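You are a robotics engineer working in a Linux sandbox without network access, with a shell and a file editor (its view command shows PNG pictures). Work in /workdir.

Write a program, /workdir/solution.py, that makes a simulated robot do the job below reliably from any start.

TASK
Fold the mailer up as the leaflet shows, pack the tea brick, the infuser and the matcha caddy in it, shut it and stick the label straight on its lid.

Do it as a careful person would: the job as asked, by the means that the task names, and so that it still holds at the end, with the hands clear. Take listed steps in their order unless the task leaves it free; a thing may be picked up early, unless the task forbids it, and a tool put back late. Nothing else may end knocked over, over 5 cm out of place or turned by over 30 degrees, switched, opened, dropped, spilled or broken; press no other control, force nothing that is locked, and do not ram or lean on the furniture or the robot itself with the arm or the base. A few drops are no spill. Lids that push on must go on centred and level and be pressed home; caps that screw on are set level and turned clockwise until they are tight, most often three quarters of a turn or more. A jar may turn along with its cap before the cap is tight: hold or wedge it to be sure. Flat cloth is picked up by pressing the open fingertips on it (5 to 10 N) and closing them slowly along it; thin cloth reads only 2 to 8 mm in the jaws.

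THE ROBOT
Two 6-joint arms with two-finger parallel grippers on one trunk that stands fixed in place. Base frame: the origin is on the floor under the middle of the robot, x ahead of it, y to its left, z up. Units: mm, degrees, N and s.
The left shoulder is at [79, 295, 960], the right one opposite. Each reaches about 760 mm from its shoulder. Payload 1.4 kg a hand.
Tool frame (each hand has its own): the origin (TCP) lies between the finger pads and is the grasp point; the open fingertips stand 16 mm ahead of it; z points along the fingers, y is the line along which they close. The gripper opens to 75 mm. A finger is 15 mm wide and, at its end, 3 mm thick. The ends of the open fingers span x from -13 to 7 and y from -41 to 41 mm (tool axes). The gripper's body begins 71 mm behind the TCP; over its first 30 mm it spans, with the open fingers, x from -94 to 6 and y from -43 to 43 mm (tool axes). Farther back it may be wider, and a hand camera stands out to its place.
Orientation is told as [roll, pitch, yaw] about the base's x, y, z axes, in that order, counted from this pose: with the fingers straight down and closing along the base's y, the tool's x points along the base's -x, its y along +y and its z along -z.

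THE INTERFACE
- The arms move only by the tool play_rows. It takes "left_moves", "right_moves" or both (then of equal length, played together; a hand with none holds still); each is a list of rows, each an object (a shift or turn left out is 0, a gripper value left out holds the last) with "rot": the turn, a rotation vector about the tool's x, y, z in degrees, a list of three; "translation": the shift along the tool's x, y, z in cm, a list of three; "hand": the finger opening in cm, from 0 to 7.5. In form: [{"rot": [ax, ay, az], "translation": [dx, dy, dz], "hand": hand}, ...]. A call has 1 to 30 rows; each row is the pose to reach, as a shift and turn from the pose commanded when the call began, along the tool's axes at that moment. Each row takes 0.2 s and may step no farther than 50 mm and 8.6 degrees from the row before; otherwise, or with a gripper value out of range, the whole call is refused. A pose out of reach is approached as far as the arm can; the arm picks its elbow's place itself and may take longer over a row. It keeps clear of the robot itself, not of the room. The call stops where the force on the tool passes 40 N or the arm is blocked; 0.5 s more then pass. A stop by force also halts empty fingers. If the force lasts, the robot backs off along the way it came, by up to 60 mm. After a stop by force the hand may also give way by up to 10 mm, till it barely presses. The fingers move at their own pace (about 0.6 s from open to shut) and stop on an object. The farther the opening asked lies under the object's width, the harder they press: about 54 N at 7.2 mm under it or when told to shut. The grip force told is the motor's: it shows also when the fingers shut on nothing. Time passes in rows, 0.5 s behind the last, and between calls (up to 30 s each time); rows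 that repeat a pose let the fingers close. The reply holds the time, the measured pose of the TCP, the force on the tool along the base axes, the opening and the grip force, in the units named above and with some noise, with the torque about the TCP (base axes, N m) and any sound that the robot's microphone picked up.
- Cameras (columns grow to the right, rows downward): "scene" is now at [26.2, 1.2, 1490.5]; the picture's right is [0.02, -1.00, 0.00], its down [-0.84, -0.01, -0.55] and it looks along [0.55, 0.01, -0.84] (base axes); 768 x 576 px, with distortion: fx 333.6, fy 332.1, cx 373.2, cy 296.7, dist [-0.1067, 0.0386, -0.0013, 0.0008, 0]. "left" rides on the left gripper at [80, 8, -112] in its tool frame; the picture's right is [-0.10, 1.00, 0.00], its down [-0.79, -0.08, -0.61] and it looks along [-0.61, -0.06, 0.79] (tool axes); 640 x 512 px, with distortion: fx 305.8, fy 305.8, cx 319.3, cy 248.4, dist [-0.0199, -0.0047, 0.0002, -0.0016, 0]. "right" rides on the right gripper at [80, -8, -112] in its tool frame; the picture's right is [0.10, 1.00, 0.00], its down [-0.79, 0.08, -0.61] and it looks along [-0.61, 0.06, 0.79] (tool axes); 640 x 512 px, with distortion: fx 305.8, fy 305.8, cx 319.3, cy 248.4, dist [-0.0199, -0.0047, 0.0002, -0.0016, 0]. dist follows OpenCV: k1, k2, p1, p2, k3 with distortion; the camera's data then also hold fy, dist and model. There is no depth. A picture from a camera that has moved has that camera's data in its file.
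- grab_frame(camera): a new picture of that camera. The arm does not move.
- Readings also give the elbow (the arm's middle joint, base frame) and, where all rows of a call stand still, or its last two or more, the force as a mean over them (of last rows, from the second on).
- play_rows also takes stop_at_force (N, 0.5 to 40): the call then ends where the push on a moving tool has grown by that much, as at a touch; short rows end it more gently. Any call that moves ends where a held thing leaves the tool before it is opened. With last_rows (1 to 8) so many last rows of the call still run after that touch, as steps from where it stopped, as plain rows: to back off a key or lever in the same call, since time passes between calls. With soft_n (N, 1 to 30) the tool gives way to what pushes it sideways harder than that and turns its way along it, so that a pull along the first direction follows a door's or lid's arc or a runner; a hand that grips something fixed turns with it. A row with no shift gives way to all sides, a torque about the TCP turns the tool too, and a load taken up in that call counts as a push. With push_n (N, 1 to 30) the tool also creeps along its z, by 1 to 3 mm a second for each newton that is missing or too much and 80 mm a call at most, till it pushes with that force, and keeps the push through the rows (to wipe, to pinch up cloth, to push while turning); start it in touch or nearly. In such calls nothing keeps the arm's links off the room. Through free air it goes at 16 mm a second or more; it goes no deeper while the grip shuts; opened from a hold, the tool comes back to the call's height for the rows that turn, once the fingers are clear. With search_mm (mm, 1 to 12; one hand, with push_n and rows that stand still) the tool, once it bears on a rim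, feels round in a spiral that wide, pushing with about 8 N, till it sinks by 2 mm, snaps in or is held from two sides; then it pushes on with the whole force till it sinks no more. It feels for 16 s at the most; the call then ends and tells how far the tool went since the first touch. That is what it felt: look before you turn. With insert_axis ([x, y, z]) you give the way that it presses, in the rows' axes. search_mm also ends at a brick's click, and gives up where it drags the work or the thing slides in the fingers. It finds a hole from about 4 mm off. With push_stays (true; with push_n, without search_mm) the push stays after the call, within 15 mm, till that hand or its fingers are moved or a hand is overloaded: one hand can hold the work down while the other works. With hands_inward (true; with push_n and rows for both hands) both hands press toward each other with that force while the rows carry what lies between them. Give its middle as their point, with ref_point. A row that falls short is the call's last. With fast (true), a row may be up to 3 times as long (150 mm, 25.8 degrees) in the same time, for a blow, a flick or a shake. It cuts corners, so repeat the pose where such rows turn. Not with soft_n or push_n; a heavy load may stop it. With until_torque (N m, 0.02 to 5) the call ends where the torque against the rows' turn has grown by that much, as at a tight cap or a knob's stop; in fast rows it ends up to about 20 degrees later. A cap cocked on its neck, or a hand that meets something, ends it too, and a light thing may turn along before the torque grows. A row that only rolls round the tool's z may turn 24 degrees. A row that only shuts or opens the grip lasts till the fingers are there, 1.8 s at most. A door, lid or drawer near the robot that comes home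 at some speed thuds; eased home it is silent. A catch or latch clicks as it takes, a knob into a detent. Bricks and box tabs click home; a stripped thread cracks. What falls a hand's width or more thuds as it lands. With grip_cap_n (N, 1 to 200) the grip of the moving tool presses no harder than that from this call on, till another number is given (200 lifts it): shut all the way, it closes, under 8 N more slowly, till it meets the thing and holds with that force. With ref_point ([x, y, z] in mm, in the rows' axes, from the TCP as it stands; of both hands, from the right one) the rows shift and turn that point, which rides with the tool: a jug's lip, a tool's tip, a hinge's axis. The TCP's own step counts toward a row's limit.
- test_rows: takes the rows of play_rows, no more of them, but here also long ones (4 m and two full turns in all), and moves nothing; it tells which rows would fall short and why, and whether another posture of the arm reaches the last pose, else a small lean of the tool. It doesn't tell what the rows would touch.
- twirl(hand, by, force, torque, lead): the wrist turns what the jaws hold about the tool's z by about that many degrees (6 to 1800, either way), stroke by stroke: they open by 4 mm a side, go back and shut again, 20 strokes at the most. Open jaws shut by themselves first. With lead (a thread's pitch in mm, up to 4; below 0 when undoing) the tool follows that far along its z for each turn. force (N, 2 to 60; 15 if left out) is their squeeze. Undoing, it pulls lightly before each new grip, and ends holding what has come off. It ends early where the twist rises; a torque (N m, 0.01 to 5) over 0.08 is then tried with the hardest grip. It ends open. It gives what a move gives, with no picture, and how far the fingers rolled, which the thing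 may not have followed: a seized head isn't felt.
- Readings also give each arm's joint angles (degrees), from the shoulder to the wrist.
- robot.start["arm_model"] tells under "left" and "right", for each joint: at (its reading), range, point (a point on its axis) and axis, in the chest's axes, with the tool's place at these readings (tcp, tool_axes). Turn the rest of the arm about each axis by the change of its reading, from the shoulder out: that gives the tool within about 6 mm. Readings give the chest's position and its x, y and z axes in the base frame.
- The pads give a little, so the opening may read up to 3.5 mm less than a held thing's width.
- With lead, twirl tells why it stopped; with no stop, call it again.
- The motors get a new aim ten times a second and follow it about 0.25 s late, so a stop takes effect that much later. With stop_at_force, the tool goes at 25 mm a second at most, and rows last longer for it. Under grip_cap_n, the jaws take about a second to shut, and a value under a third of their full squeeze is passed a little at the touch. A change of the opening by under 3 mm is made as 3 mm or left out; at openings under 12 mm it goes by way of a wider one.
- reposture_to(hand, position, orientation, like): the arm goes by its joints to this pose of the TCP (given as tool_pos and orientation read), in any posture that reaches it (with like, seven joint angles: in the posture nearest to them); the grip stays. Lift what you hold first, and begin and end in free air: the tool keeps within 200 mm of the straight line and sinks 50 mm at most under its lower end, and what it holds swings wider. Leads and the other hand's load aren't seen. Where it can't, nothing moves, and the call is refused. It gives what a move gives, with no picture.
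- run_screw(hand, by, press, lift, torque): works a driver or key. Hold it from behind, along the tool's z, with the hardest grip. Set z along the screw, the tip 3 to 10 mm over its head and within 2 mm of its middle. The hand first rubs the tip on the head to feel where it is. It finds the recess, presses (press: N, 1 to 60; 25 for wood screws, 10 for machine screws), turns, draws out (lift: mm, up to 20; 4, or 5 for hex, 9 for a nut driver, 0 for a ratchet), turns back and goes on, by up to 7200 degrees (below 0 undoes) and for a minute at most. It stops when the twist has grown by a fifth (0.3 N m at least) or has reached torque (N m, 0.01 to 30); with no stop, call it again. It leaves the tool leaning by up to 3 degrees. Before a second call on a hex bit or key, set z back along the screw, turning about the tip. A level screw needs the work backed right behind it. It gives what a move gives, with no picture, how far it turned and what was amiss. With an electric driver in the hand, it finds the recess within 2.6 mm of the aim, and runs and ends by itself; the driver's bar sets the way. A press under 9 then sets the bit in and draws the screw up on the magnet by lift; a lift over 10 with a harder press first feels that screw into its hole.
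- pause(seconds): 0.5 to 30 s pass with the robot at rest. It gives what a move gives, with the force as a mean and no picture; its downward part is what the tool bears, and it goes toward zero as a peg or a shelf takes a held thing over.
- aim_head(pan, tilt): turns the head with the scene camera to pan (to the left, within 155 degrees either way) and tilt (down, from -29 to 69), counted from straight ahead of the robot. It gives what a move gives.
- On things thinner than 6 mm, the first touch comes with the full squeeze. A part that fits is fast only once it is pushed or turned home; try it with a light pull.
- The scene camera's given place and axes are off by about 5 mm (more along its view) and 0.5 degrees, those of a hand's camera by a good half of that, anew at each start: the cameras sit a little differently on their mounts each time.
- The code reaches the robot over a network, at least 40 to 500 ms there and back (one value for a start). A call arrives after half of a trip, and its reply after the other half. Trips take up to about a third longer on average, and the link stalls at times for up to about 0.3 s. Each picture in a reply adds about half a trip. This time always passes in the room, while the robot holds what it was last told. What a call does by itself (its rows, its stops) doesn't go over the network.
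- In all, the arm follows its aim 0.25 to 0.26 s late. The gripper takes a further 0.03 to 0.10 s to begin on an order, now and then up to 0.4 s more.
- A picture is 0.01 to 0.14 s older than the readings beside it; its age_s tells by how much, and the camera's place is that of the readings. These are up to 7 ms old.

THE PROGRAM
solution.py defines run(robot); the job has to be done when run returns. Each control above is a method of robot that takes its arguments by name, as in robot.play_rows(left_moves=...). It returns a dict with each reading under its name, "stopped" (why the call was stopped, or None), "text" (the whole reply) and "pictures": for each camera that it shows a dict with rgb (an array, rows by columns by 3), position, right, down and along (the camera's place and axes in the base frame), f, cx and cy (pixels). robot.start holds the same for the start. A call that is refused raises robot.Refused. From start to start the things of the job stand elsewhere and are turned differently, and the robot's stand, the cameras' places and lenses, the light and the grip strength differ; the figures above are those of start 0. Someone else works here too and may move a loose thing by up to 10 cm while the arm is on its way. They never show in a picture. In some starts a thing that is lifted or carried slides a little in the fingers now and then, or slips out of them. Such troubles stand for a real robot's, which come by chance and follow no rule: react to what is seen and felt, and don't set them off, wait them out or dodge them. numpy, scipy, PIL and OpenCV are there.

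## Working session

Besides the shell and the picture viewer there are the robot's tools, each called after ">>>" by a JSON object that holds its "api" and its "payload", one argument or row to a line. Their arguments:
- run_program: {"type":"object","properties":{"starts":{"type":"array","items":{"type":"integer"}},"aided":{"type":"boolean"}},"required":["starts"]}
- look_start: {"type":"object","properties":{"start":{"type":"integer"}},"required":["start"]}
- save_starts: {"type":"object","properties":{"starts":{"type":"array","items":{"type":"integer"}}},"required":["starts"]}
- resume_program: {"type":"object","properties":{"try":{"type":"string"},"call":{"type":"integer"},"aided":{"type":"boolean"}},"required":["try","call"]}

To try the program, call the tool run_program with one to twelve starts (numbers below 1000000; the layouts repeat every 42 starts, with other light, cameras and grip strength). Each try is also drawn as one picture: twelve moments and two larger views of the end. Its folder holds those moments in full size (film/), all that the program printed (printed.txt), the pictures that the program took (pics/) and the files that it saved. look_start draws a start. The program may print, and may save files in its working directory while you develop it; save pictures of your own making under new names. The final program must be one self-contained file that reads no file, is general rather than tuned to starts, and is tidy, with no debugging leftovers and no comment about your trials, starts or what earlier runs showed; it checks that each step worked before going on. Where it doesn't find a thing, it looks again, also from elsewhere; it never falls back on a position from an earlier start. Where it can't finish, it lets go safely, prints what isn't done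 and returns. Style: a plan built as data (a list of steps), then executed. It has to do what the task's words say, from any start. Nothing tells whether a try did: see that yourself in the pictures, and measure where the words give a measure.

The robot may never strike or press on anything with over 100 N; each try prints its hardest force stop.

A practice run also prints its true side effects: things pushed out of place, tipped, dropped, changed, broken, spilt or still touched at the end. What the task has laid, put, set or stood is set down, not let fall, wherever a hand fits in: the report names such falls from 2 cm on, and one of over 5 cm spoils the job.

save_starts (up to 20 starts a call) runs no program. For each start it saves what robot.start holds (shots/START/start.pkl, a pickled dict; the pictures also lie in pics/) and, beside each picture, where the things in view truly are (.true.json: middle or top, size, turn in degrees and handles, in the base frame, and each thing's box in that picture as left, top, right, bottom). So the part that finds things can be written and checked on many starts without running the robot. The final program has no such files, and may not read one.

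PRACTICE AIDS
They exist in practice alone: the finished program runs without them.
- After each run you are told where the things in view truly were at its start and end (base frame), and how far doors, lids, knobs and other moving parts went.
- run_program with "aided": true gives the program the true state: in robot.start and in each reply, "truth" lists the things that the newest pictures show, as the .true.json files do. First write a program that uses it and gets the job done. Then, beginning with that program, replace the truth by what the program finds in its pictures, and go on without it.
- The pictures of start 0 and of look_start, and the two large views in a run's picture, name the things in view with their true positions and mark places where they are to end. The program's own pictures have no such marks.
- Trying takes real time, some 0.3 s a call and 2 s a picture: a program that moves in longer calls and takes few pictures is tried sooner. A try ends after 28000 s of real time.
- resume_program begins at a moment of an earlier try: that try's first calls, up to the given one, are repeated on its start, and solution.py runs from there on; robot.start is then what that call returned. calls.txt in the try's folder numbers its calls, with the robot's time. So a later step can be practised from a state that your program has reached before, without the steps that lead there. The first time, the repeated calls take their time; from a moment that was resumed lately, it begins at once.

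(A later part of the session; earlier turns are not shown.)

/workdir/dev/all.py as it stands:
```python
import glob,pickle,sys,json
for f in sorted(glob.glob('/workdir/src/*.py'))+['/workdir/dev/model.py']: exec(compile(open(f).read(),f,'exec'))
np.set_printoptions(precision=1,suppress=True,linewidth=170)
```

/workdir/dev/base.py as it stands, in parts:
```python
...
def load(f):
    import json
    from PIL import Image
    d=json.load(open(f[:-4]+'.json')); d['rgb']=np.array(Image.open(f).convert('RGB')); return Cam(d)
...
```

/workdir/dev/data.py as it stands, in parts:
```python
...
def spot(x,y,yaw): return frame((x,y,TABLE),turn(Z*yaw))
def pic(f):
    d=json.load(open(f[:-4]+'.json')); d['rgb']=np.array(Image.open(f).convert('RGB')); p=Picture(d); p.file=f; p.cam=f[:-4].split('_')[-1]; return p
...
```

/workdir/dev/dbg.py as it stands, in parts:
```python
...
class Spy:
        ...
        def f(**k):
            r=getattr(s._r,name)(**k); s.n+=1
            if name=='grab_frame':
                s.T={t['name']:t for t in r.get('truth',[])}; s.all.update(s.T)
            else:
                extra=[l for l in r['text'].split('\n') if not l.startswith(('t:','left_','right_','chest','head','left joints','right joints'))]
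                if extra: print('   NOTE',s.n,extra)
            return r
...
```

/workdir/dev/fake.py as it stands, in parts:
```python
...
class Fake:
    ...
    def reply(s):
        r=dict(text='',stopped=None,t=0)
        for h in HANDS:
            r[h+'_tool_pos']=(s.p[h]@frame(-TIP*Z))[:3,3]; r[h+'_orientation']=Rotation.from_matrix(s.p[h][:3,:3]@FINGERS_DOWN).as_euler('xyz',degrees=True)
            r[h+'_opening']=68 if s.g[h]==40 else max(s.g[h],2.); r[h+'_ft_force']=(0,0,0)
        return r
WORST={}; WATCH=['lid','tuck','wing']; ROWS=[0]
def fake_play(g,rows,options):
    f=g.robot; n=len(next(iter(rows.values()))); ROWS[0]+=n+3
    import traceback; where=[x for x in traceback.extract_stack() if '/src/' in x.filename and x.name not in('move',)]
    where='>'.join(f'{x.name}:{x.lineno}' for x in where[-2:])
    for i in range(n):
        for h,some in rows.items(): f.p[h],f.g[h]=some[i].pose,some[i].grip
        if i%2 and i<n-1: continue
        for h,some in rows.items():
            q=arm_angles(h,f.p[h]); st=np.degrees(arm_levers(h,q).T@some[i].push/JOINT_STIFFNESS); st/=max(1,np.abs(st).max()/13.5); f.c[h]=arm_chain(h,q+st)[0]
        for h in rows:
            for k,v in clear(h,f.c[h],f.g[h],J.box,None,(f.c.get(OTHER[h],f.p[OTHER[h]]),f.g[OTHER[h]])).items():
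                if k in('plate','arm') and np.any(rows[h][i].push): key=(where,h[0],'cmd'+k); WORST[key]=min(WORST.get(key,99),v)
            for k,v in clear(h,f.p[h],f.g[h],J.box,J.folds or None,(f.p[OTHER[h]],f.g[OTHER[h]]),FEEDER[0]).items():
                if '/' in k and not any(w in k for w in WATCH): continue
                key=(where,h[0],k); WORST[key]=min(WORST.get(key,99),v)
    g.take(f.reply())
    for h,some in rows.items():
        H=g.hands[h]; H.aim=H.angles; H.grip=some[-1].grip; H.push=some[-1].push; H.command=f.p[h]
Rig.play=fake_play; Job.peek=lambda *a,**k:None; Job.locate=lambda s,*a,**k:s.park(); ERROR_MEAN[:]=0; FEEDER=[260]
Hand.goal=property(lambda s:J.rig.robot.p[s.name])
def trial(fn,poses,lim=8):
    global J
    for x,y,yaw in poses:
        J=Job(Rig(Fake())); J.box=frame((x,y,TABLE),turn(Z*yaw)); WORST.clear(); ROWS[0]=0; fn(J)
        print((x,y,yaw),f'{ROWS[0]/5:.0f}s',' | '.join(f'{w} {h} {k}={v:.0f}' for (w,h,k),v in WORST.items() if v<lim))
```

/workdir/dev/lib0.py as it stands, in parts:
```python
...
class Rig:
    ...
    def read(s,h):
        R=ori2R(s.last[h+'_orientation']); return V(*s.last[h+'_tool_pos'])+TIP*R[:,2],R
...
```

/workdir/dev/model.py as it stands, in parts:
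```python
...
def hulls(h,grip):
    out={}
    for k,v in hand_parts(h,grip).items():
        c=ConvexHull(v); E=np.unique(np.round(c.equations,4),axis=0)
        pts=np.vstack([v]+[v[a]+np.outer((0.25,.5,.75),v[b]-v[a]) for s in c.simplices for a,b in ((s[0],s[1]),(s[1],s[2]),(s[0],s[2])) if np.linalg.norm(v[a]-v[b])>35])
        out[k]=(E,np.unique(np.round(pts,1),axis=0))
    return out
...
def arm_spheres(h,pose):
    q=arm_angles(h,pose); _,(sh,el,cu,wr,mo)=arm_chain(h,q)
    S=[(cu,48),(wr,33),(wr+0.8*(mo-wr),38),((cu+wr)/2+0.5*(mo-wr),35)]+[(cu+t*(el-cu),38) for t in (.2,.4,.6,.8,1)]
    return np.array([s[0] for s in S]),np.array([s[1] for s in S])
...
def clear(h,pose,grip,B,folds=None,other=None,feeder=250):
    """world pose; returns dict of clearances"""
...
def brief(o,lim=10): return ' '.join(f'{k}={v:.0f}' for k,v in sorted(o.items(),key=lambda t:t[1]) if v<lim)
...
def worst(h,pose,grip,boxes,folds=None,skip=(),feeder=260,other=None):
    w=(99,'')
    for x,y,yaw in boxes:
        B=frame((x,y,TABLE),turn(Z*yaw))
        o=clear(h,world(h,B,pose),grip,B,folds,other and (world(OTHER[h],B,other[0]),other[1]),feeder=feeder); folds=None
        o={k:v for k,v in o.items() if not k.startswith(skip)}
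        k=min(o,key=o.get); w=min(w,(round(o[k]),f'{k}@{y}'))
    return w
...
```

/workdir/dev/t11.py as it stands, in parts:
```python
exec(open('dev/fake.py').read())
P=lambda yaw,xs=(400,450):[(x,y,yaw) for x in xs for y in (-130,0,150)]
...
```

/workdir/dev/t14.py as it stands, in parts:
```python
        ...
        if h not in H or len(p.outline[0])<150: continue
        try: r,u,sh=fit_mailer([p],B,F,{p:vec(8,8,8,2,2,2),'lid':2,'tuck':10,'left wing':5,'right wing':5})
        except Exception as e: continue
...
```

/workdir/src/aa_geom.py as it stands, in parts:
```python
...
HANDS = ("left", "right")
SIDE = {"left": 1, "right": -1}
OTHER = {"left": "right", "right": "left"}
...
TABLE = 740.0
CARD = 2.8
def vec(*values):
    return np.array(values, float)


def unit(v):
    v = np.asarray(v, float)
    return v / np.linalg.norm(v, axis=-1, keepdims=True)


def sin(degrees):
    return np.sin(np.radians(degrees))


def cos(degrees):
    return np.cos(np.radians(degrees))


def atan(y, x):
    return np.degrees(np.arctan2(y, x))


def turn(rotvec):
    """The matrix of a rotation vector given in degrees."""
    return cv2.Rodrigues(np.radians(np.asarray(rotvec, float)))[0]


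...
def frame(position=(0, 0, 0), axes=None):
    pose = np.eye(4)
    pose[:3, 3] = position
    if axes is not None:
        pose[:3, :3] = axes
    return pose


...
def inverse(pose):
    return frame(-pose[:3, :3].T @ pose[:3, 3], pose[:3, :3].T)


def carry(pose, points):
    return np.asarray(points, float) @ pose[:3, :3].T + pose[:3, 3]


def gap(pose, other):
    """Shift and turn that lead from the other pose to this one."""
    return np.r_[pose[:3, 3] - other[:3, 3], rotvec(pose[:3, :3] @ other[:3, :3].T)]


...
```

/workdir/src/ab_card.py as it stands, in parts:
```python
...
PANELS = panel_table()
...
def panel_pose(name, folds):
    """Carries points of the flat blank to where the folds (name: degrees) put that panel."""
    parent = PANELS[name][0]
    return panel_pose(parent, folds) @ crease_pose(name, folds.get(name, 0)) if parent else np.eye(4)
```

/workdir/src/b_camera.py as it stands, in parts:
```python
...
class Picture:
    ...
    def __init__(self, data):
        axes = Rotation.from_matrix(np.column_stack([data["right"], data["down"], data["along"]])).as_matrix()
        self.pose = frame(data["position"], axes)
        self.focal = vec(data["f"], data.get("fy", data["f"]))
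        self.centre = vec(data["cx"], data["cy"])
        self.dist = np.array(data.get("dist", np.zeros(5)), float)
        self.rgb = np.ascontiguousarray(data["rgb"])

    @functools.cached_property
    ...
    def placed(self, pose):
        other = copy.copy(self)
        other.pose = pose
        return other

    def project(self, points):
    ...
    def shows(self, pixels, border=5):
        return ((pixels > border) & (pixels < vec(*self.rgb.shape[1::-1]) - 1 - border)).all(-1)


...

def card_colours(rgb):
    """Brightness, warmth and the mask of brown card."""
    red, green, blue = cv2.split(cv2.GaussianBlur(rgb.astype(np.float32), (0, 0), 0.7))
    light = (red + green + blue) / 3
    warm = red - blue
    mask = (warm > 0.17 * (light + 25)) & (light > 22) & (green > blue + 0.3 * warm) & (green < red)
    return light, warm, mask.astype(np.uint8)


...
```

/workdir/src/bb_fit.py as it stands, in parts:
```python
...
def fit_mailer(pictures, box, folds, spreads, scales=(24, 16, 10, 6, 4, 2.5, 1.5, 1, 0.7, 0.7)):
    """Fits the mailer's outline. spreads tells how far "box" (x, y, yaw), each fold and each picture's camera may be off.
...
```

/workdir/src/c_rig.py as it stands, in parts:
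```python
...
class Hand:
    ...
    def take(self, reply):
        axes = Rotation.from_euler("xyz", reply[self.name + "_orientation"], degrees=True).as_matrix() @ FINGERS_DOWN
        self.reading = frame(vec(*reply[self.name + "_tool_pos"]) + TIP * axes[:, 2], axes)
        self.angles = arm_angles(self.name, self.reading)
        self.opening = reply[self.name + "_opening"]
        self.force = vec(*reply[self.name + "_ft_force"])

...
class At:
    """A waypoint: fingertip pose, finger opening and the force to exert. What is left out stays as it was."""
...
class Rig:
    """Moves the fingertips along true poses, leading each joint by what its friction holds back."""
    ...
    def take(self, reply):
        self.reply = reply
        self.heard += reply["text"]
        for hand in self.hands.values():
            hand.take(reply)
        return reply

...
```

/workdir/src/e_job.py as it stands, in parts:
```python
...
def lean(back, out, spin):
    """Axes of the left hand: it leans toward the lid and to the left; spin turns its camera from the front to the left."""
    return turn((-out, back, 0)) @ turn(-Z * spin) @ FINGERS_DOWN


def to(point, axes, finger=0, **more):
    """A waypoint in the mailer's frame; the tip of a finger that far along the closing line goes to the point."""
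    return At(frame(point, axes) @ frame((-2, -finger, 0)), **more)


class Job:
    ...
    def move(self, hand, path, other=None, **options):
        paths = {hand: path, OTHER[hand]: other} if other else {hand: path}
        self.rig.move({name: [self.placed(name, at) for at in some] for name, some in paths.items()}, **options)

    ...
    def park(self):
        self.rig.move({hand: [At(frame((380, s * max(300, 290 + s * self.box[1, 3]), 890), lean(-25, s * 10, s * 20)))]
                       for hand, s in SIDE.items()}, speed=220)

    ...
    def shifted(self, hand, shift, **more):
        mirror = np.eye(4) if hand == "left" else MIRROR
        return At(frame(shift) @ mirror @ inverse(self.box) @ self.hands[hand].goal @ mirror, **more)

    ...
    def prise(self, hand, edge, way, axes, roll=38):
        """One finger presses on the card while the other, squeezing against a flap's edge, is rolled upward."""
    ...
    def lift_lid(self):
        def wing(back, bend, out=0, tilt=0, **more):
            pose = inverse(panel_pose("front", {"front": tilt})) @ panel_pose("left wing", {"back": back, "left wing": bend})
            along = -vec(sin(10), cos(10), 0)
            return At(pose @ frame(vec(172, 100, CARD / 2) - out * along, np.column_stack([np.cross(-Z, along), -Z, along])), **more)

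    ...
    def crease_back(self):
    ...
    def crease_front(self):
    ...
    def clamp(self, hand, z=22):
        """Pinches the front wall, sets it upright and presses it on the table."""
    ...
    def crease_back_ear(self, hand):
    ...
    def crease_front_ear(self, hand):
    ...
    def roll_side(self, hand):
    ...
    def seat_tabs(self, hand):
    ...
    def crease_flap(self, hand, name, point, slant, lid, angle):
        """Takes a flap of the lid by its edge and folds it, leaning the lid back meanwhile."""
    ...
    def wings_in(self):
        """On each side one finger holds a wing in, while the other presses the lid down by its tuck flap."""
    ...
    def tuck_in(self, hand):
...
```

View /tmp/a.png

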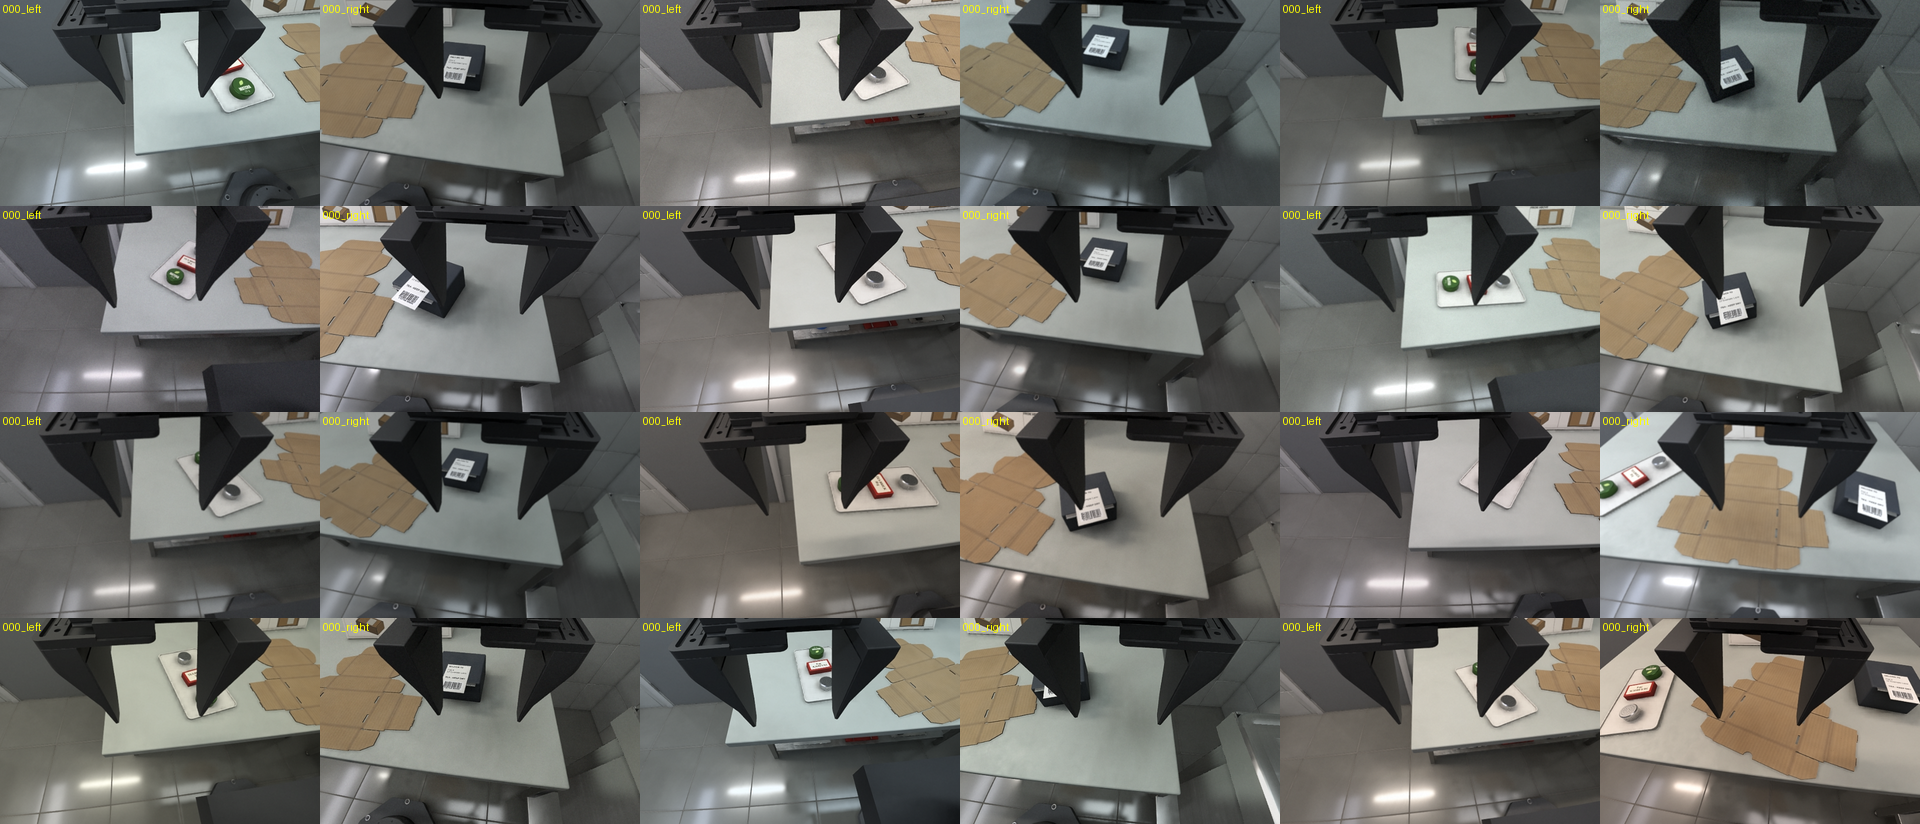

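```bash
cd /workdir; python3 - <<'E'
s=open('dev/fake.py').read()
s=s.replace("H.command=f.p[h]\n","H.command=f.p[h]\n    return n,False\ndef fake_swing(g,h,pose): fake_play(g,{h:[At(pose,g.hands[h].grip,0)]},{})\nRig.swing=fake_swing; Job.note=lambda *a:None; Job.sight=lambda *a,**k:None; tab=lambda *a:None\n")
open('dev/fake.py','w').write(s)
E
cat > dev/t23.py <<'E'
exec(open('/workdir/dev/fake.py').read())
import itertools
steps={'prise':lambda J:J.prise('left',(-110,30),(-1,0),lean(0,20,90)),'lift':lambda J:J.lift_lid(),'front':lambda J:J.crease_front(),'back':lambda J:J.crease_back()}
Job.bear=lambda s,h,way,t:s.move(h,[At(push=20*way)])
Job.press=lambda s,h,f:s.move(h,[At(push=-25*Z)])
name=sys.argv[1:]
for n in name:
  print(n)
  for x,y,yaw in [(x,-30,18) for x in (350,380,410,445)]+[(410,y,18) for y in (-120,40,110)]+[(410,-30,0),(410,110,0),(445,110,18),(445,-100,18),(350,110,18),(350,-120,18)]:
    J=Job(Rig(Fake())); J.box=frame((x,y,TABLE),turn(Z*yaw)); J.park(); WORST.clear(); steps[n](J)
    W={}
    for (w,h,k),v in WORST.items(): W[h+k]=min(W.get(h+k,99),v)
    print((x,y,yaw),brief(W,8))
E
(python3 dev/t23.py prise lift > /tmp/o1 & python3 dev/t23.py front back > /tmp/o2; wait; cat /tmp/o1 /tmp/o2)
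```

```text
prise
(350, -30, 18) lcmdplate=6
(380, -30, 18) 
(410, -30, 18) 
(445, -30, 18) 
(410, -120, 18) 
(410, 40, 18) 
(410, 110, 18) 
(410, -30, 0) lJ4=5
(410, 110, 0) lJ4=1
(445, 110, 18) 
(445, -100, 18) lJ3=-10
(350, 110, 18) lcmdplate=-12
(350, -120, 18) 
lift
(350, -30, 18) rcmdplate=-4
(380, -30, 18) 
(410, -30, 18) 
(445, -30, 18) 
(410, -120, 18) rJ6=1
(410, 40, 18) 
(410, 110, 18) 
(410, -30, 0) lJ3=-78
(410, 110, 0) lJ3=-147 ltable=-61 lJ4=-35 lJ6=-30
(445, 110, 18) lJ3=-20
(445, -100, 18) rJ6=7
(350, 110, 18) rcmdplate=-1 lJ5=8
(350, -120, 18) rcmdplate=-7 rJ6=-3
front
(350, -30, 18) lplate=-40 lcmdplate=-35
(380, -30, 18) lplate=-25 lcmdplate=-9
(410, -30, 18) lplate=5
(445, -30, 18) 
(410, -120, 18) rJ6=2 lplate=5
(410, 40, 18) lplate=5
(410, 110, 18) lplate=5
(410, -30, 0) 
(410, 110, 0) lJ3=4
(445, 110, 18) rJ3=6
(445, -100, 18) rJ6=6
(350, 110, 18) lplate=-38 lcmdplate=-35 lJ3=6
(350, -120, 18) lplate=-40 lcmdplate=-35 rJ6=1
back
(350, -30, 18) rfeeder=4 lcmdplate=7
(380, -30, 18) rfeeder=4
(410, -30, 18) rfeeder=4
(445, -30, 18) rfeeder=4
(410, -120, 18) rfeeder=4
(410, 40, 18) rfeeder=4
(410, 110, 18) rfeeder=4
(410, -30, 0) lJ3=-45
(410, 110, 0) lJ3=-117 ltable=-25
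(445, 110, 18) rfeeder=4
(445, -100, 18) rfeeder=4
(350, 110, 18) rfeeder=4 lcmdplate=5
(350, -120, 18) rfeeder=4 lcmdplate=6/workdir/src/e_job.py:59: RuntimeWarning: divide by zero encountered in scalar divide
  extra += to_box @ more * min(1, 2.5 / np.linalg.norm(more))
```

```bash
cd /workdir; cat > dev/t24.py <<'E'
exec(open('/workdir/dev/fake.py').read())
import warnings; warnings.simplefilter('ignore')
Job.bear=lambda s,h,way,t:s.move(h,[s.shifted(h,way*t)])
Job.press=lambda s,h,f:s.move(h,[At(push=-25*Z)])
PTS=[]
def play(g,rows,options):
    f=g.robot; n=len(next(iter(rows.values())))
    for i in range(n):
        for h,some in rows.items():
            f.p[h],f.g[h]=some[i].pose,some[i].grip
            P=carry(f.p[h],np.vstack([p for E,p in hulls(h,round(f.g[h])).values()])); C,r=arm_spheres(h,f.p[h])
            D=unit(np.random.randn(60,3)); P=np.vstack([P]+[c+a*D for c,a in zip(C[:5],r)]); PTS.append(carry(inverse(J.box),P))
    g.take(f.reply())
    for h,some in rows.items():
        H=g.hands[h]; H.aim=H.angles; H.grip=some[-1].grip; H.push=some[-1].push; H.command=f.p[h]
    return n,False
Rig.play=play; Rig.swing=lambda g,h,pose: play(g,{h:[At(pose,g.hands[h].grip,0)]},{})
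F={'front':85,'back':90,'lid':0,'left wing':0,'right wing':0,'tuck':0}
steps={'prise':lambda J:J.prise('left',(-110,30),(-1,0),lean(0,20,90)),'lift':lambda J:J.lift_lid(),'front':lambda J:J.crease_front(),'back':lambda J:J.crease_back(),
'clamp':lambda J:J.clamp('left'),'bear':lambda J:J.crease_back_ear('left'),'fear':lambda J:J.crease_front_ear('left'),'roll':lambda J:J.roll_side('left'),
'wing':lambda J:J.crease_flap('left','left wing',(183,113),33,-28,112),'tuck':lambda J:J.crease_flap('left','tuck',(242,50),42,-45,108),'in':lambda J:J.wings_in(),'tuckin':lambda J:(J.folds.update(lid=34,tuck=62),J.tuck_in('left'))}
for n,fn in steps.items():
    J=Job(Rig(Fake())); J.box=frame((410,0,TABLE),turn(Z*(18 if n in('prise','lift','front','back') else 0))); J.folds=dict(F); J.park(); PTS.clear(); fn(J); P=np.vstack(PTS)
    for z in (36,82):
      o=[]
      for s in (1,-1):
        Q=P[(P[:,2]<z)&(s*P[:,1]>150)]
        if len(Q): o.append(('L' if s>0 else 'R')+' '+' '.join(f"{u}:{(s*Q[(Q[:,0]>=u)&(Q[:,0]<u+50),1]).max():.0f}" for u in range(-250,250,50) if ((Q[:,0]>=u)&(Q[:,0]<u+50)).any()))
      if o: print(n,z,' | '.join(o))
E
python3 dev/t24.py
```

```text
prise 82 L -50:160 0:160
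lift 36 L 150:181
lift 82 L 0:315 50:327 100:272 150:260 200:253
front 82 L -200:191 -150:189 -100:202 -50:207 | R 0:182
back 36 R -50:178 0:161
back 82 L 0:153 50:153 100:216 150:285 200:285 | R -200:223 -150:220 -100:210 -50:231 0:227
clamp 82 L -100:177 -50:177
bear 36 L -150:194 -100:203 -50:209 0:222 50:225 100:161
bear 82 L -200:161 -150:226 -100:249 -50:251 0:258 50:262 100:264 150:264
fear 82 L -200:173 -150:293 -100:299 -50:279
roll 36 L -100:300 -50:280
roll 82 L -200:314 -150:319 -100:339 -50:351 0:351
tuckin 82 R -50:153 50:175 100:176 150:177
```

```bash
cd /workdir; cat > dev/t25.py <<'E'
exec(open('/workdir/dev/all.py').read())
for out,p,z in ((48,-28,16),(48,-25,16),(45,-28,16),(48,-22,16),(48,-18,16),(48,-28,19)):
    pose=to((-20,199,z),lean(0,out,0)@turn(Y*p)).pose
    print(out,p,{k:carry(pose,P)[:,2].min().round() for k,(E,P) in hulls('left',0).items()},[worst(h,pose,0,[b],feeder=400) for h,b in (('left',(400,-100,0)),('left',(400,100,0)),('right',(400,0,0)),('right',(400,210,0)))])
E
python3 dev/t25.py
cat > dev/t23.py <<'E'
exec(open('/workdir/dev/fake.py').read())
import warnings; warnings.simplefilter('ignore')
FEEDER[0]=400
def side(h):
    def f(J):
        J.folds={'front':85,'back':90}; J.clamp(OTHER[h]); J.crease_back_ear(h); J.crease_front_ear(h); J.roll_side(h); J.seat_tabs(h)
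    return f
steps={'left':side('left'),'right':side('right')}
for n in sys.argv[1:]:
  print(n)
  for x,y,yaw in [(400,y,0) for y in ((-130,-80,-30,40,100,140) if n=='left' else (-20,60,120,170,220,260))]+[(420,-35*SIDE[n],0),(400,220,8),(400,220,-8),(400,120,8)]:
    J=Job(Rig(Fake())); J.box=frame((x,y,TABLE),turn(Z*yaw)); J.park(); WORST.clear(); steps[n](J)
    W={}
    for (w,h,k),v in WORST.items(): W[h+k]=min(W.get(h+k,99),v)
    print((x,y,yaw),brief({k:v for k,v in W.items() if 'tray' not in k},8))
E
(python3 dev/t23.py left > /tmp/o1 & python3 dev/t23.py right > /tmp/o2; wait; cat /tmp/o1 /tmp/o2)
```

```text
48 -28 {'fa': np.float64(13.0), 'fb': np.float64(15.0), 'slide': np.float64(28.0), 'body': np.float64(35.0), 'motor': np.float64(71.0), 'cam': np.float64(42.0), 'stalk': np.float64(62.0)} [(-2, 'tray@-100'), (-2, 'tray@100'), (28, 'table@0'), (28, 'table@210')]
48 -25 {'fa': np.float64(13.0), 'fb': np.float64(15.0), 'slide': np.float64(30.0), 'body': np.float64(36.0), 'motor': np.float64(71.0), 'cam': np.float64(47.0), 'stalk': np.float64(66.0)} [(0, 'tray@-100'), (0, 'tray@100'), (30, 'table@0'), (30, 'table@210')]
45 -28 {'fa': np.float64(13.0), 'fb': np.float64(15.0), 'slide': np.float64(32.0), 'body': np.float64(39.0), 'motor': np.float64(76.0), 'cam': np.float64(45.0), 'stalk': np.float64(65.0)} [(2, 'tray@-100'), (2, 'tray@100'), (31, 'J3@0'), (32, 'table@210')]
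48 -22 {'fa': np.float64(13.0), 'fb': np.float64(15.0), 'slide': np.float64(31.0), 'body': np.float64(38.0), 'motor': np.float64(72.0), 'cam': np.float64(52.0), 'stalk': np.float64(71.0)} [(1, 'tray@-100'), (1, 'tray@100'), (31, 'table@0'), (31, 'table@210')]
48 -18 {'fa': np.float64(13.0), 'fb': np.float64(15.0), 'slide': np.float64(32.0), 'body': np.float64(39.0), 'motor': np.float64(72.0), 'cam': np.float64(58.0), 'stalk': np.float64(76.0)} [(2, 'tray@-100'), (2, 'tray@100'), (32, 'table@0'), (32, 'table@210')]
48 -28 {'fa': np.float64(16.0), 'fb': np.float64(18.0), 'slide': np.float64(31.0), 'body': np.float64(38.0), 'motor': np.float64(74.0), 'cam': np.float64(45.0), 'stalk': np.float64(65.0)} [(1, 'tray@-100'), (1, 'tray@100'), (31, 'J3@0'), (31, 'table@210')]
left
(400, -130, 0) 
(400, -80, 0) 
(400, -30, 0) 
(400, 40, 0) 
(400, 100, 0) 
(400, 140, 0) 
(420, -35, 0) 
(400, 220, 8) lJ6=1
(400, 220, -8) lJ3=-76 lJ6=-20 lJ4=1
(400, 120, 8) 
right
(400, -20, 0) 
(400, 60, 0) 
(400, 120, 0) 
(400, 170, 0) lJ6=7
(400, 220, 0) lJ6=-6
(400, 260, 0) lJ6=-14 rJ3=-10
(420, 35, 0) 
(400, 220, 8) rJ3=-24
(400, 220, -8) lJ6=-9
(400, 120, 8) 
```

```bash
cd /workdir; cat > src/bc_things.py <<'E'


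# ---------------------------------------------------------------- seeing the other things

TRAY_FLOOR, FEEDER_TOP = 746.0, 815.0


def block(length, width, height):
    return np.array([(a * length / 2, b * width / 2, z) for a in (-1, 1) for b in (-1, 1) for z in (0, height)])


def drum(width, height):
    return np.array([(cos(a) * width / 2, sin(a) * width / 2, z) for a in range(0, 360, 15) for z in (0, height)])


def disc(width):
    return cv2.getStructuringElement(cv2.MORPH_ELLIPSE, (2 * int(width / 2) + 1,) * 2)


def closed(image, width):
    return cv2.morphologyEx(np.float32(image), cv2.MORPH_CLOSE, disc(width))


def votes(mask, rgb):
    """+1 on the thing, -1 on what is light beside it, 0 where something dark may hide it."""
    return np.where(mask, 1, np.where(rgb[..., 0] > 0.45 * np.percentile(rgb[..., 0], 90), -1, 0))


def card_votes(rgb, step):
    return votes(card_colours(rgb)[2], rgb)


def red_votes(rgb, step):
    return votes(ndimage.binary_fill_holes(closed(rgb[..., 0] > 1.45 * rgb[..., 1] + 5, 44 / step)), rgb)


def green_votes(rgb, step):
    return votes(closed(rgb[..., 1] > 1.12 * np.maximum(rgb[..., 0], rgb[..., 2]) + 2, 40 / step), rgb)


def steel_votes(rgb, step):
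    light = rgb.mean(2)
    behind = ndimage.grey_closing(light, int(55 / step))
    plain = ~ndimage.binary_dilation(np.ptp(rgb, axis=2) > 0.25 * light + 6, disc(8 / step))
    black = ndimage.binary_opening(light < 0.35 * np.percentile(light, 90), disc(14 / step))
    return np.where(black, 0, 2 * closed((light < 0.88 * behind) & plain & ~black, 16 / step) - 1)


def paper_votes(rgb, step):
    blue = closed(rgb[..., 2], 9 / step)
    return np.where(blue > 0, np.clip(8 * (blue / np.percentile(blue, 97) - 0.66), -1, 1), 0)


# name: its shape, how it looks, how far it may be turned before it looks the same
THINGS = {"tea brick": (block(76, 46, 19), red_votes, 90), "infuser": (drum(44, 23), steel_votes, 0),
          "matcha caddy": (drum(55, 22), green_votes, 0), "label": (block(86, 58, 0), paper_votes, 90)}


def chart(picture, middle, half, step):
    """The picture as seen from above, on a level square grid; rows go along x."""
    ticks = step * np.arange(-half, half + 1)
    pixels = picture.project(middle + np.stack(np.meshgrid(ticks, ticks, [0], indexing="ij"), -1)[:, :, 0])
    return cv2.remap(picture.rgb, np.float32(pixels), None, cv2.INTER_LINEAR)


def seek(picture, parts, looks, pose, reach, twist, step):
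    """Slides and turns a thing of convex parts to where it fits best. Returns that pose and a score of up to 1."""
    eye, middle = picture.pose[:3, 3], carry(pose, np.vstack(parts).mean(0))

    def cast(pose):
        rays = [carry(pose, part) - eye for part in parts]
        return [(eye + ray * (middle[2] - eye[2]) / np.minimum(ray[:, 2:], -1) - middle)[:, 1::-1] / step for ray in rays]

    half, spare = int(np.linalg.norm(np.vstack(cast(pose)), axis=1).max() + 20 / step), int(reach / step)
    ground = np.float32(looks(chart(picture, middle, half + spare, step), step))
    trials = []
    for yaw in np.linspace(-twist, twist, 21 if twist else 1):
        turned, inside = pose @ frame(axes=turn(Z * yaw)), np.zeros((2 * half + 1,) * 2, np.float32)
        for corners in cast(turned):
            cv2.fillConvexPoly(inside, cv2.convexHull(np.int32(16 * (corners + half))), 1, shift=4)
        stamp = 2 * inside - cv2.dilate(inside, disc(20 / step))
        _, score, _, (column, row) = cv2.minMaxLoc(cv2.matchTemplate(ground, stamp / np.abs(stamp).sum(), cv2.TM_CCORR))
        trials.append((frame(step * vec(row - spare, column - spare, 0)) @ turned, score))
    return max(trials, key=lambda trial: trial[1])


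def seek_thing(picture, name, pose, reach):
    shape, looks, twist = THINGS[name]
    pose, _ = seek(picture, [shape], looks, pose, reach, twist, 2.5)
    return seek(picture, [shape], looks, pose, 16, twist / 10, 0.8)


def seek_mailer(picture, box, folds):
    parts = [carry(panel_pose(name, folds), np.c_[outline, np.full(len(outline), CARD)])
             for name, (*_, outline) in PANELS.items()]
    box, _ = seek(picture, parts, card_votes, box, 220, 60, 5)
    return seek(picture, parts, card_votes, box, 30, 10, 2.5)
E
python3 - <<'E'
s=open('/workdir/src/b_camera.py').read()
s=s.replace('''        self.rgb = np.ascontiguousarray(data["rgb"])
''','''        self.rgb = np.float32(data["rgb"])
''')
s=s.replace('''def card_colours(rgb):''','''def table_tint(picture):
    """The colour in which the camera shows the grey table."""
    pixels = picture.project(np.mgrid[350:640:15, -450:460:15, TABLE:TABLE + 1].reshape(3, -1).T)
    columns, rows = np.int32(pixels[picture.shows(pixels)]).T
    colours = picture.rgb[rows, columns]
    tint = np.median(colours[colours[:, 2].argsort()][int(0.6 * len(rows)):int(0.85 * len(rows))], 0)
    return tint / tint.mean()


def card_colours(rgb):''')
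open('/workdir/src/b_camera.py','w').write(s)
E
cat > dev/v2.py <<'E'
exec(open('/workdir/dev/data.py').read())
def things(k):
    T={}
    for f in glob.glob(f'/workdir/shots/{k}/pics/*.true.json'): T.update({t['name']:t for t in json.load(open(f))['things']})
    return T
def yawof(p): return atan(p[1,0],p[0,0])
for k in (1,2,4,15,43,44,52,85,86,88,92,94,127,134):
    p=pic(f'shots/{k}/pics/000_scene.png'); p.rgb=p.rgb/table_tint(p); T=things(k); m=T['mailer']; B=spot(*m['centre'][:2],m['yaw']+90); t0=time.time()
    b,s=seek_mailer(p,spot(400,0,0),{}); f,u,sh=fit_mailer([p],b,{},{'box':(10,10,3),p:(5,5,8,.5,.5,.5)},(4,2.5,1.5,1,.7,.5,.5)); b=f['box']; p=p.placed(f[p])
    W=b@inverse(B); o=f"{k} {s:.2f} {sh[0]:.2f} {gap(b,B)[[0,1,5]].round()}"
    for n in THINGS:
        q,s=seek_thing(p,n,frame((420,-320,FEEDER_TOP) if n=='label' else (460,370,TRAY_FLOOR)),230); t=T[n]
        d=(q[:3,3]-carry(W,t['centre']))[:2]; o+=f" | {s:.2f} {d[0]:.0f},{d[1]:.0f}"+(f",{(yawof(q)-t['yaw']+(n!='label')*90)%180-90:.0f}" if THINGS[n][2] else '')
    print(o,f'{time.time()-t0:.1f}s')
E
python3 dev/v2.py
```

```text
1 0.94 0.80 [ -8. -11.  -0.] | 0.84 0,-2,4 | 0.62 -5,-9 | 0.83 -1,-3 | 0.93 -3,2,-1 0.6s
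2 0.96 0.89 [-6. -5. -1.] | 0.89 -4,-2,4 | 0.65 -9,-10 | 0.84 -5,-3 | 0.96 2,1,-0 0.6s
4 0.95 0.85 [ 5. -0.  0.] | 0.82 1,-4,3 | 0.56 -6,-3 | 0.82 1,-5 | 0.93 -2,2,-0 0.6s
15 0.94 0.89 [4. 2. 0.] | 0.86 -0,-2,-2 | 0.76 -3,-4 | 0.83 -2,-4 | 0.95 -2,2,0 0.6s
43 0.95 0.83 [-6.  1.  0.] | 0.87 2,-2,5 | 0.63 -5,-10 | 0.85 1,-2 | 0.94 -2,2,0 0.6s
44 0.96 0.88 [-5. -1. -0.] | 0.86 -3,-0,5 | 0.71 -4,-5 | 0.80 -5,-1 | 0.93 2,2,-0 0.6s
52 0.96 0.85 [-1. -5. -1.] | 0.89 -5,-1,3 | 0.59 -5,-1 | 0.84 -5,-2 | 0.95 2,2,-1 0.6s
85 0.97 0.81 [ 5.  1. -0.] | 0.88 1,-2,3 | 0.62 1,-3 | 0.83 0,-2 | 0.94 -3,2,-1 0.7s
86 0.96 0.85 [ -2. -12.  -1.] | 0.34 -5,-1,4 | 0.72 -5,-3 | 0.80 -8,-2 | 0.90 3,1,-1 0.6s
88 0.96 0.85 [-1. -3.  0.] | 0.86 1,-3,3 | 0.70 1,-3 | 0.85 1,-2 | 0.88 -2,1,-0 0.6s
92 0.94 0.88 [10.  4.  1.] | 0.41 -1,-3,9 | 0.75 -1,-5 | 0.78 -2,-5 | 0.96 -2,0,0 0.6s
94 0.94 0.84 [5. 5. 1.] | 0.54 -3,-7,-49 | 0.60 1,-3 | 0.75 3,-3 | 0.91 -3,2,0 0.5s
127 0.94 0.80 [-4.  1.  1.] | 0.85 1,-4,4 | 0.61 1,-4 | 0.81 0,-4 | 0.95 -3,2,0 0.6s
134 0.96 0.86 [6. 2. 1.] | 0.45 2,-3,-4 | 0.75 0,-3 | 0.83 -0,-3 | 0.95 -3,2,0 0.5s
```

```bash
cd /workdir; python3 - <<'E'
s=open('/workdir/src/bc_things.py').read()
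s=s.replace('''    return votes(ndimage.binary_fill_holes(closed(rgb[..., 0] > 1.45 * rgb[..., 1] + 5, 44 / step)), rgb)
''','''    red, green, blue = cv2.split(rgb)
    return votes(hulls((red > 1.2 * green + 8) & (green - blue < 0.2 * (red - blue)), 20 / step), rgb)
''').replace('''    return votes(closed(rgb[..., 1] > 1.12 * np.maximum(rgb[..., 0], rgb[..., 2]) + 2, 40 / step), rgb)
''','''    red, green, blue = cv2.split(rgb)
    return votes(hulls((green > 1.08 * red + 2) & (green > 1.15 * blue + 4), 10 / step), rgb)
''').replace('''def votes(mask''','''def hulls(mask, width):
    """Joins the parts of a mask that lie near each other, and fills each group's hull."""
    mask = np.uint8(closed(mask, width))
    for contour in cv2.findContours(mask, cv2.RETR_EXTERNAL, cv2.CHAIN_APPROX_SIMPLE)[0]:
        cv2.fillConvexPoly(mask, cv2.convexHull(contour), 1)
    return mask


def votes(mask''').replace('hulls(','filled(')
open('/workdir/src/bc_things.py','w').write(s)
s=open('/workdir/dev/v2.py').read()
s=s.replace("p=p.placed(f[p])","e=gap(f[p],p.pose); p=p.placed(f[p])").replace('{gap(b,B)[[0,1,5]].round()}','{e[2:5]}')
open('/workdir/dev/v2.py','w').write(s)
E
python3 dev/v2.py
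```

```text
1 0.94 0.80 [-2.6  0.  -0.1] | 0.94 1,-2,1 | 0.62 -5,-9 | 0.84 -0,-3 | 0.93 -3,2,-1 0.6s
2 0.96 0.89 [-5.6 -0.1 -0.2] | 0.96 -4,-2,1 | 0.65 -9,-10 | 0.87 -5,-3 | 0.96 2,1,-0 0.6s
4 0.95 0.85 [-1.7  0.1 -0.1] | 0.92 1,-3,0 | 0.56 -6,-3 | 0.85 1,-4 | 0.93 -2,2,-0 0.5s
15 0.94 0.89 [-3.4 -0.1 -0.2] | 0.95 -0,-2,1 | 0.76 -3,-4 | 0.84 -2,-4 | 0.95 -2,2,0 0.6s
43 0.95 0.83 [-5.2 -0.  -0.3] | 0.95 2,-2,0 | 0.63 -5,-10 | 0.86 1,-2 | 0.94 -2,2,0 0.6s
44 0.96 0.88 [-6.6 -0.1  0. ] | 0.96 -2,-0,1 | 0.71 -4,-5 | 0.84 -5,-1 | 0.93 2,2,-0 0.6s
52 0.96 0.85 [-4.9 -0.1 -0.1] | 0.97 -4,-0,-1 | 0.59 -5,-1 | 0.87 -5,-2 | 0.95 2,2,-1 0.5s
85 0.97 0.81 [-5.7  0.  -0. ] | 0.96 2,-2,-1 | 0.62 1,-3 | 0.86 0,-2 | 0.94 -3,2,-1 0.4s
86 0.96 0.85 [-6.6  0.  -0.1] | 0.95 -4,-1,1 | 0.72 -5,-3 | 0.84 -7,-3 | 0.90 3,1,-1 0.4s
88 0.96 0.85 [-5.6 -0.   0. ] | 0.94 2,-1,0 | 0.70 1,-3 | 0.87 1,-2 | 0.88 -2,1,-0 0.4s
92 0.94 0.88 [-12.4   0.1   0.1] | 0.94 1,-2,2 | 0.75 -1,-5 | 0.83 -1,-5 | 0.96 -2,0,0 0.4s
94 0.94 0.84 [-1.  -0.1 -0. ] | 0.92 5,-0,1 | 0.60 1,-3 | 0.79 3,-3 | 0.91 -3,2,0 0.4s
127 0.94 0.80 [-1.8  0.  -0.2] | 0.95 1,-2,1 | 0.61 1,-4 | 0.85 1,-4 | 0.95 -3,2,0 0.4s
134 0.96 0.86 [-2.4 -0.  -0.1] | 0.97 3,-1,0 | 0.75 0,-3 | 0.86 1,-3 | 0.95 -3,2,0 0.4s
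```

```bash
cd /workdir; cat > dev/t25.py <<'E'
exec(open('/workdir/dev/all.py').read())
V=[((-10,60,110),(0,10,45)), ((-10,70,75),(0,50,90)), ((-80,34,50),(-35,35,90)), ((-20,290,150),(-25,10,20)), ((20,90,50),(-48,24,-12)), ((0,200,130),(-5,30,90)), ((-10,0,60),(-25,-10,30)),((60,100,110),(0,55,0))]
for p,a in V:
    print(p,a,[worst(h,to(p,lean(*a)).pose,75,[(415,y,0)],feeder=225) for h in HANDS for y in (-80,0,60,120)])
E
python3 dev/t25.py
```

```text
(-10, 60, 110) (0, 10, 45) [(19, 'J4@-80'), (29, 'J4@0'), (32, 'J4@60'), (33, 'J4@120'), (32, 'J4@-80'), (29, 'J4@0'), (23, 'J4@60'), (0, 'J3@120')]
(-10, 70, 75) (0, 50, 90) [(46, 'J5@-80'), (42, 'J5@0'), (39, 'J5@60'), (28, 'J6@120'), (5, 'feeder@-80'), (5, 'feeder@0'), (5, 'feeder@60'), (5, 'feeder@120')]
(-80, 34, 50) (-35, 35, 90) [(41, 'J3@-80'), (25, 'J3@0'), (15, 'J3@60'), (7, 'J3@120'), (12, 'J3@-80'), (25, 'J3@0'), (37, 'J3@60'), (37, 'feeder@120')]
(-20, 290, 150) (-25, 10, 20) [(55, 'J3@-80'), (54, 'J3@0'), (53, 'J4@60'), (50, 'J4@120'), (52, 'J4@-80'), (54, 'J3@0'), (54, 'J3@60'), (58, 'J3@120')]
(20, 90, 50) (-48, 24, -12) [(43, 'J3@-80'), (33, 'J3@0'), (28, 'J3@60'), (26, 'J3@120'), (27, 'J3@-80'), (33, 'J3@0'), (40, 'J3@60'), (43, 'feeder@120')]
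(0, 200, 130) (-5, 30, 90) [(49, 'J4@-80'), (39, 'J6@0'), (27, 'J6@60'), (16, 'J6@120'), (23, 'J6@-80'), (39, 'J6@0'), (48, 'J4@60'), (51, 'J4@120')]
(-10, 0, 60) (-25, -10, 30) [(9, 'J3@-80'), (41, 'J4@0'), (51, 'J4@60'), (60, 'J4@120'), (54, 'J4@-80'), (41, 'J4@0'), (26, 'J3@60'), (-54, 'J3@120')]
(60, 100, 110) (0, 55, 0) [(36, 'J5@-80'), (33, 'J5@0'), (32, 'J4@60'), (18, 'J4@120'), (27, 'J4@-80'), (33, 'J5@0'), (35, 'J5@60'), (38, 'J5@120')]
```

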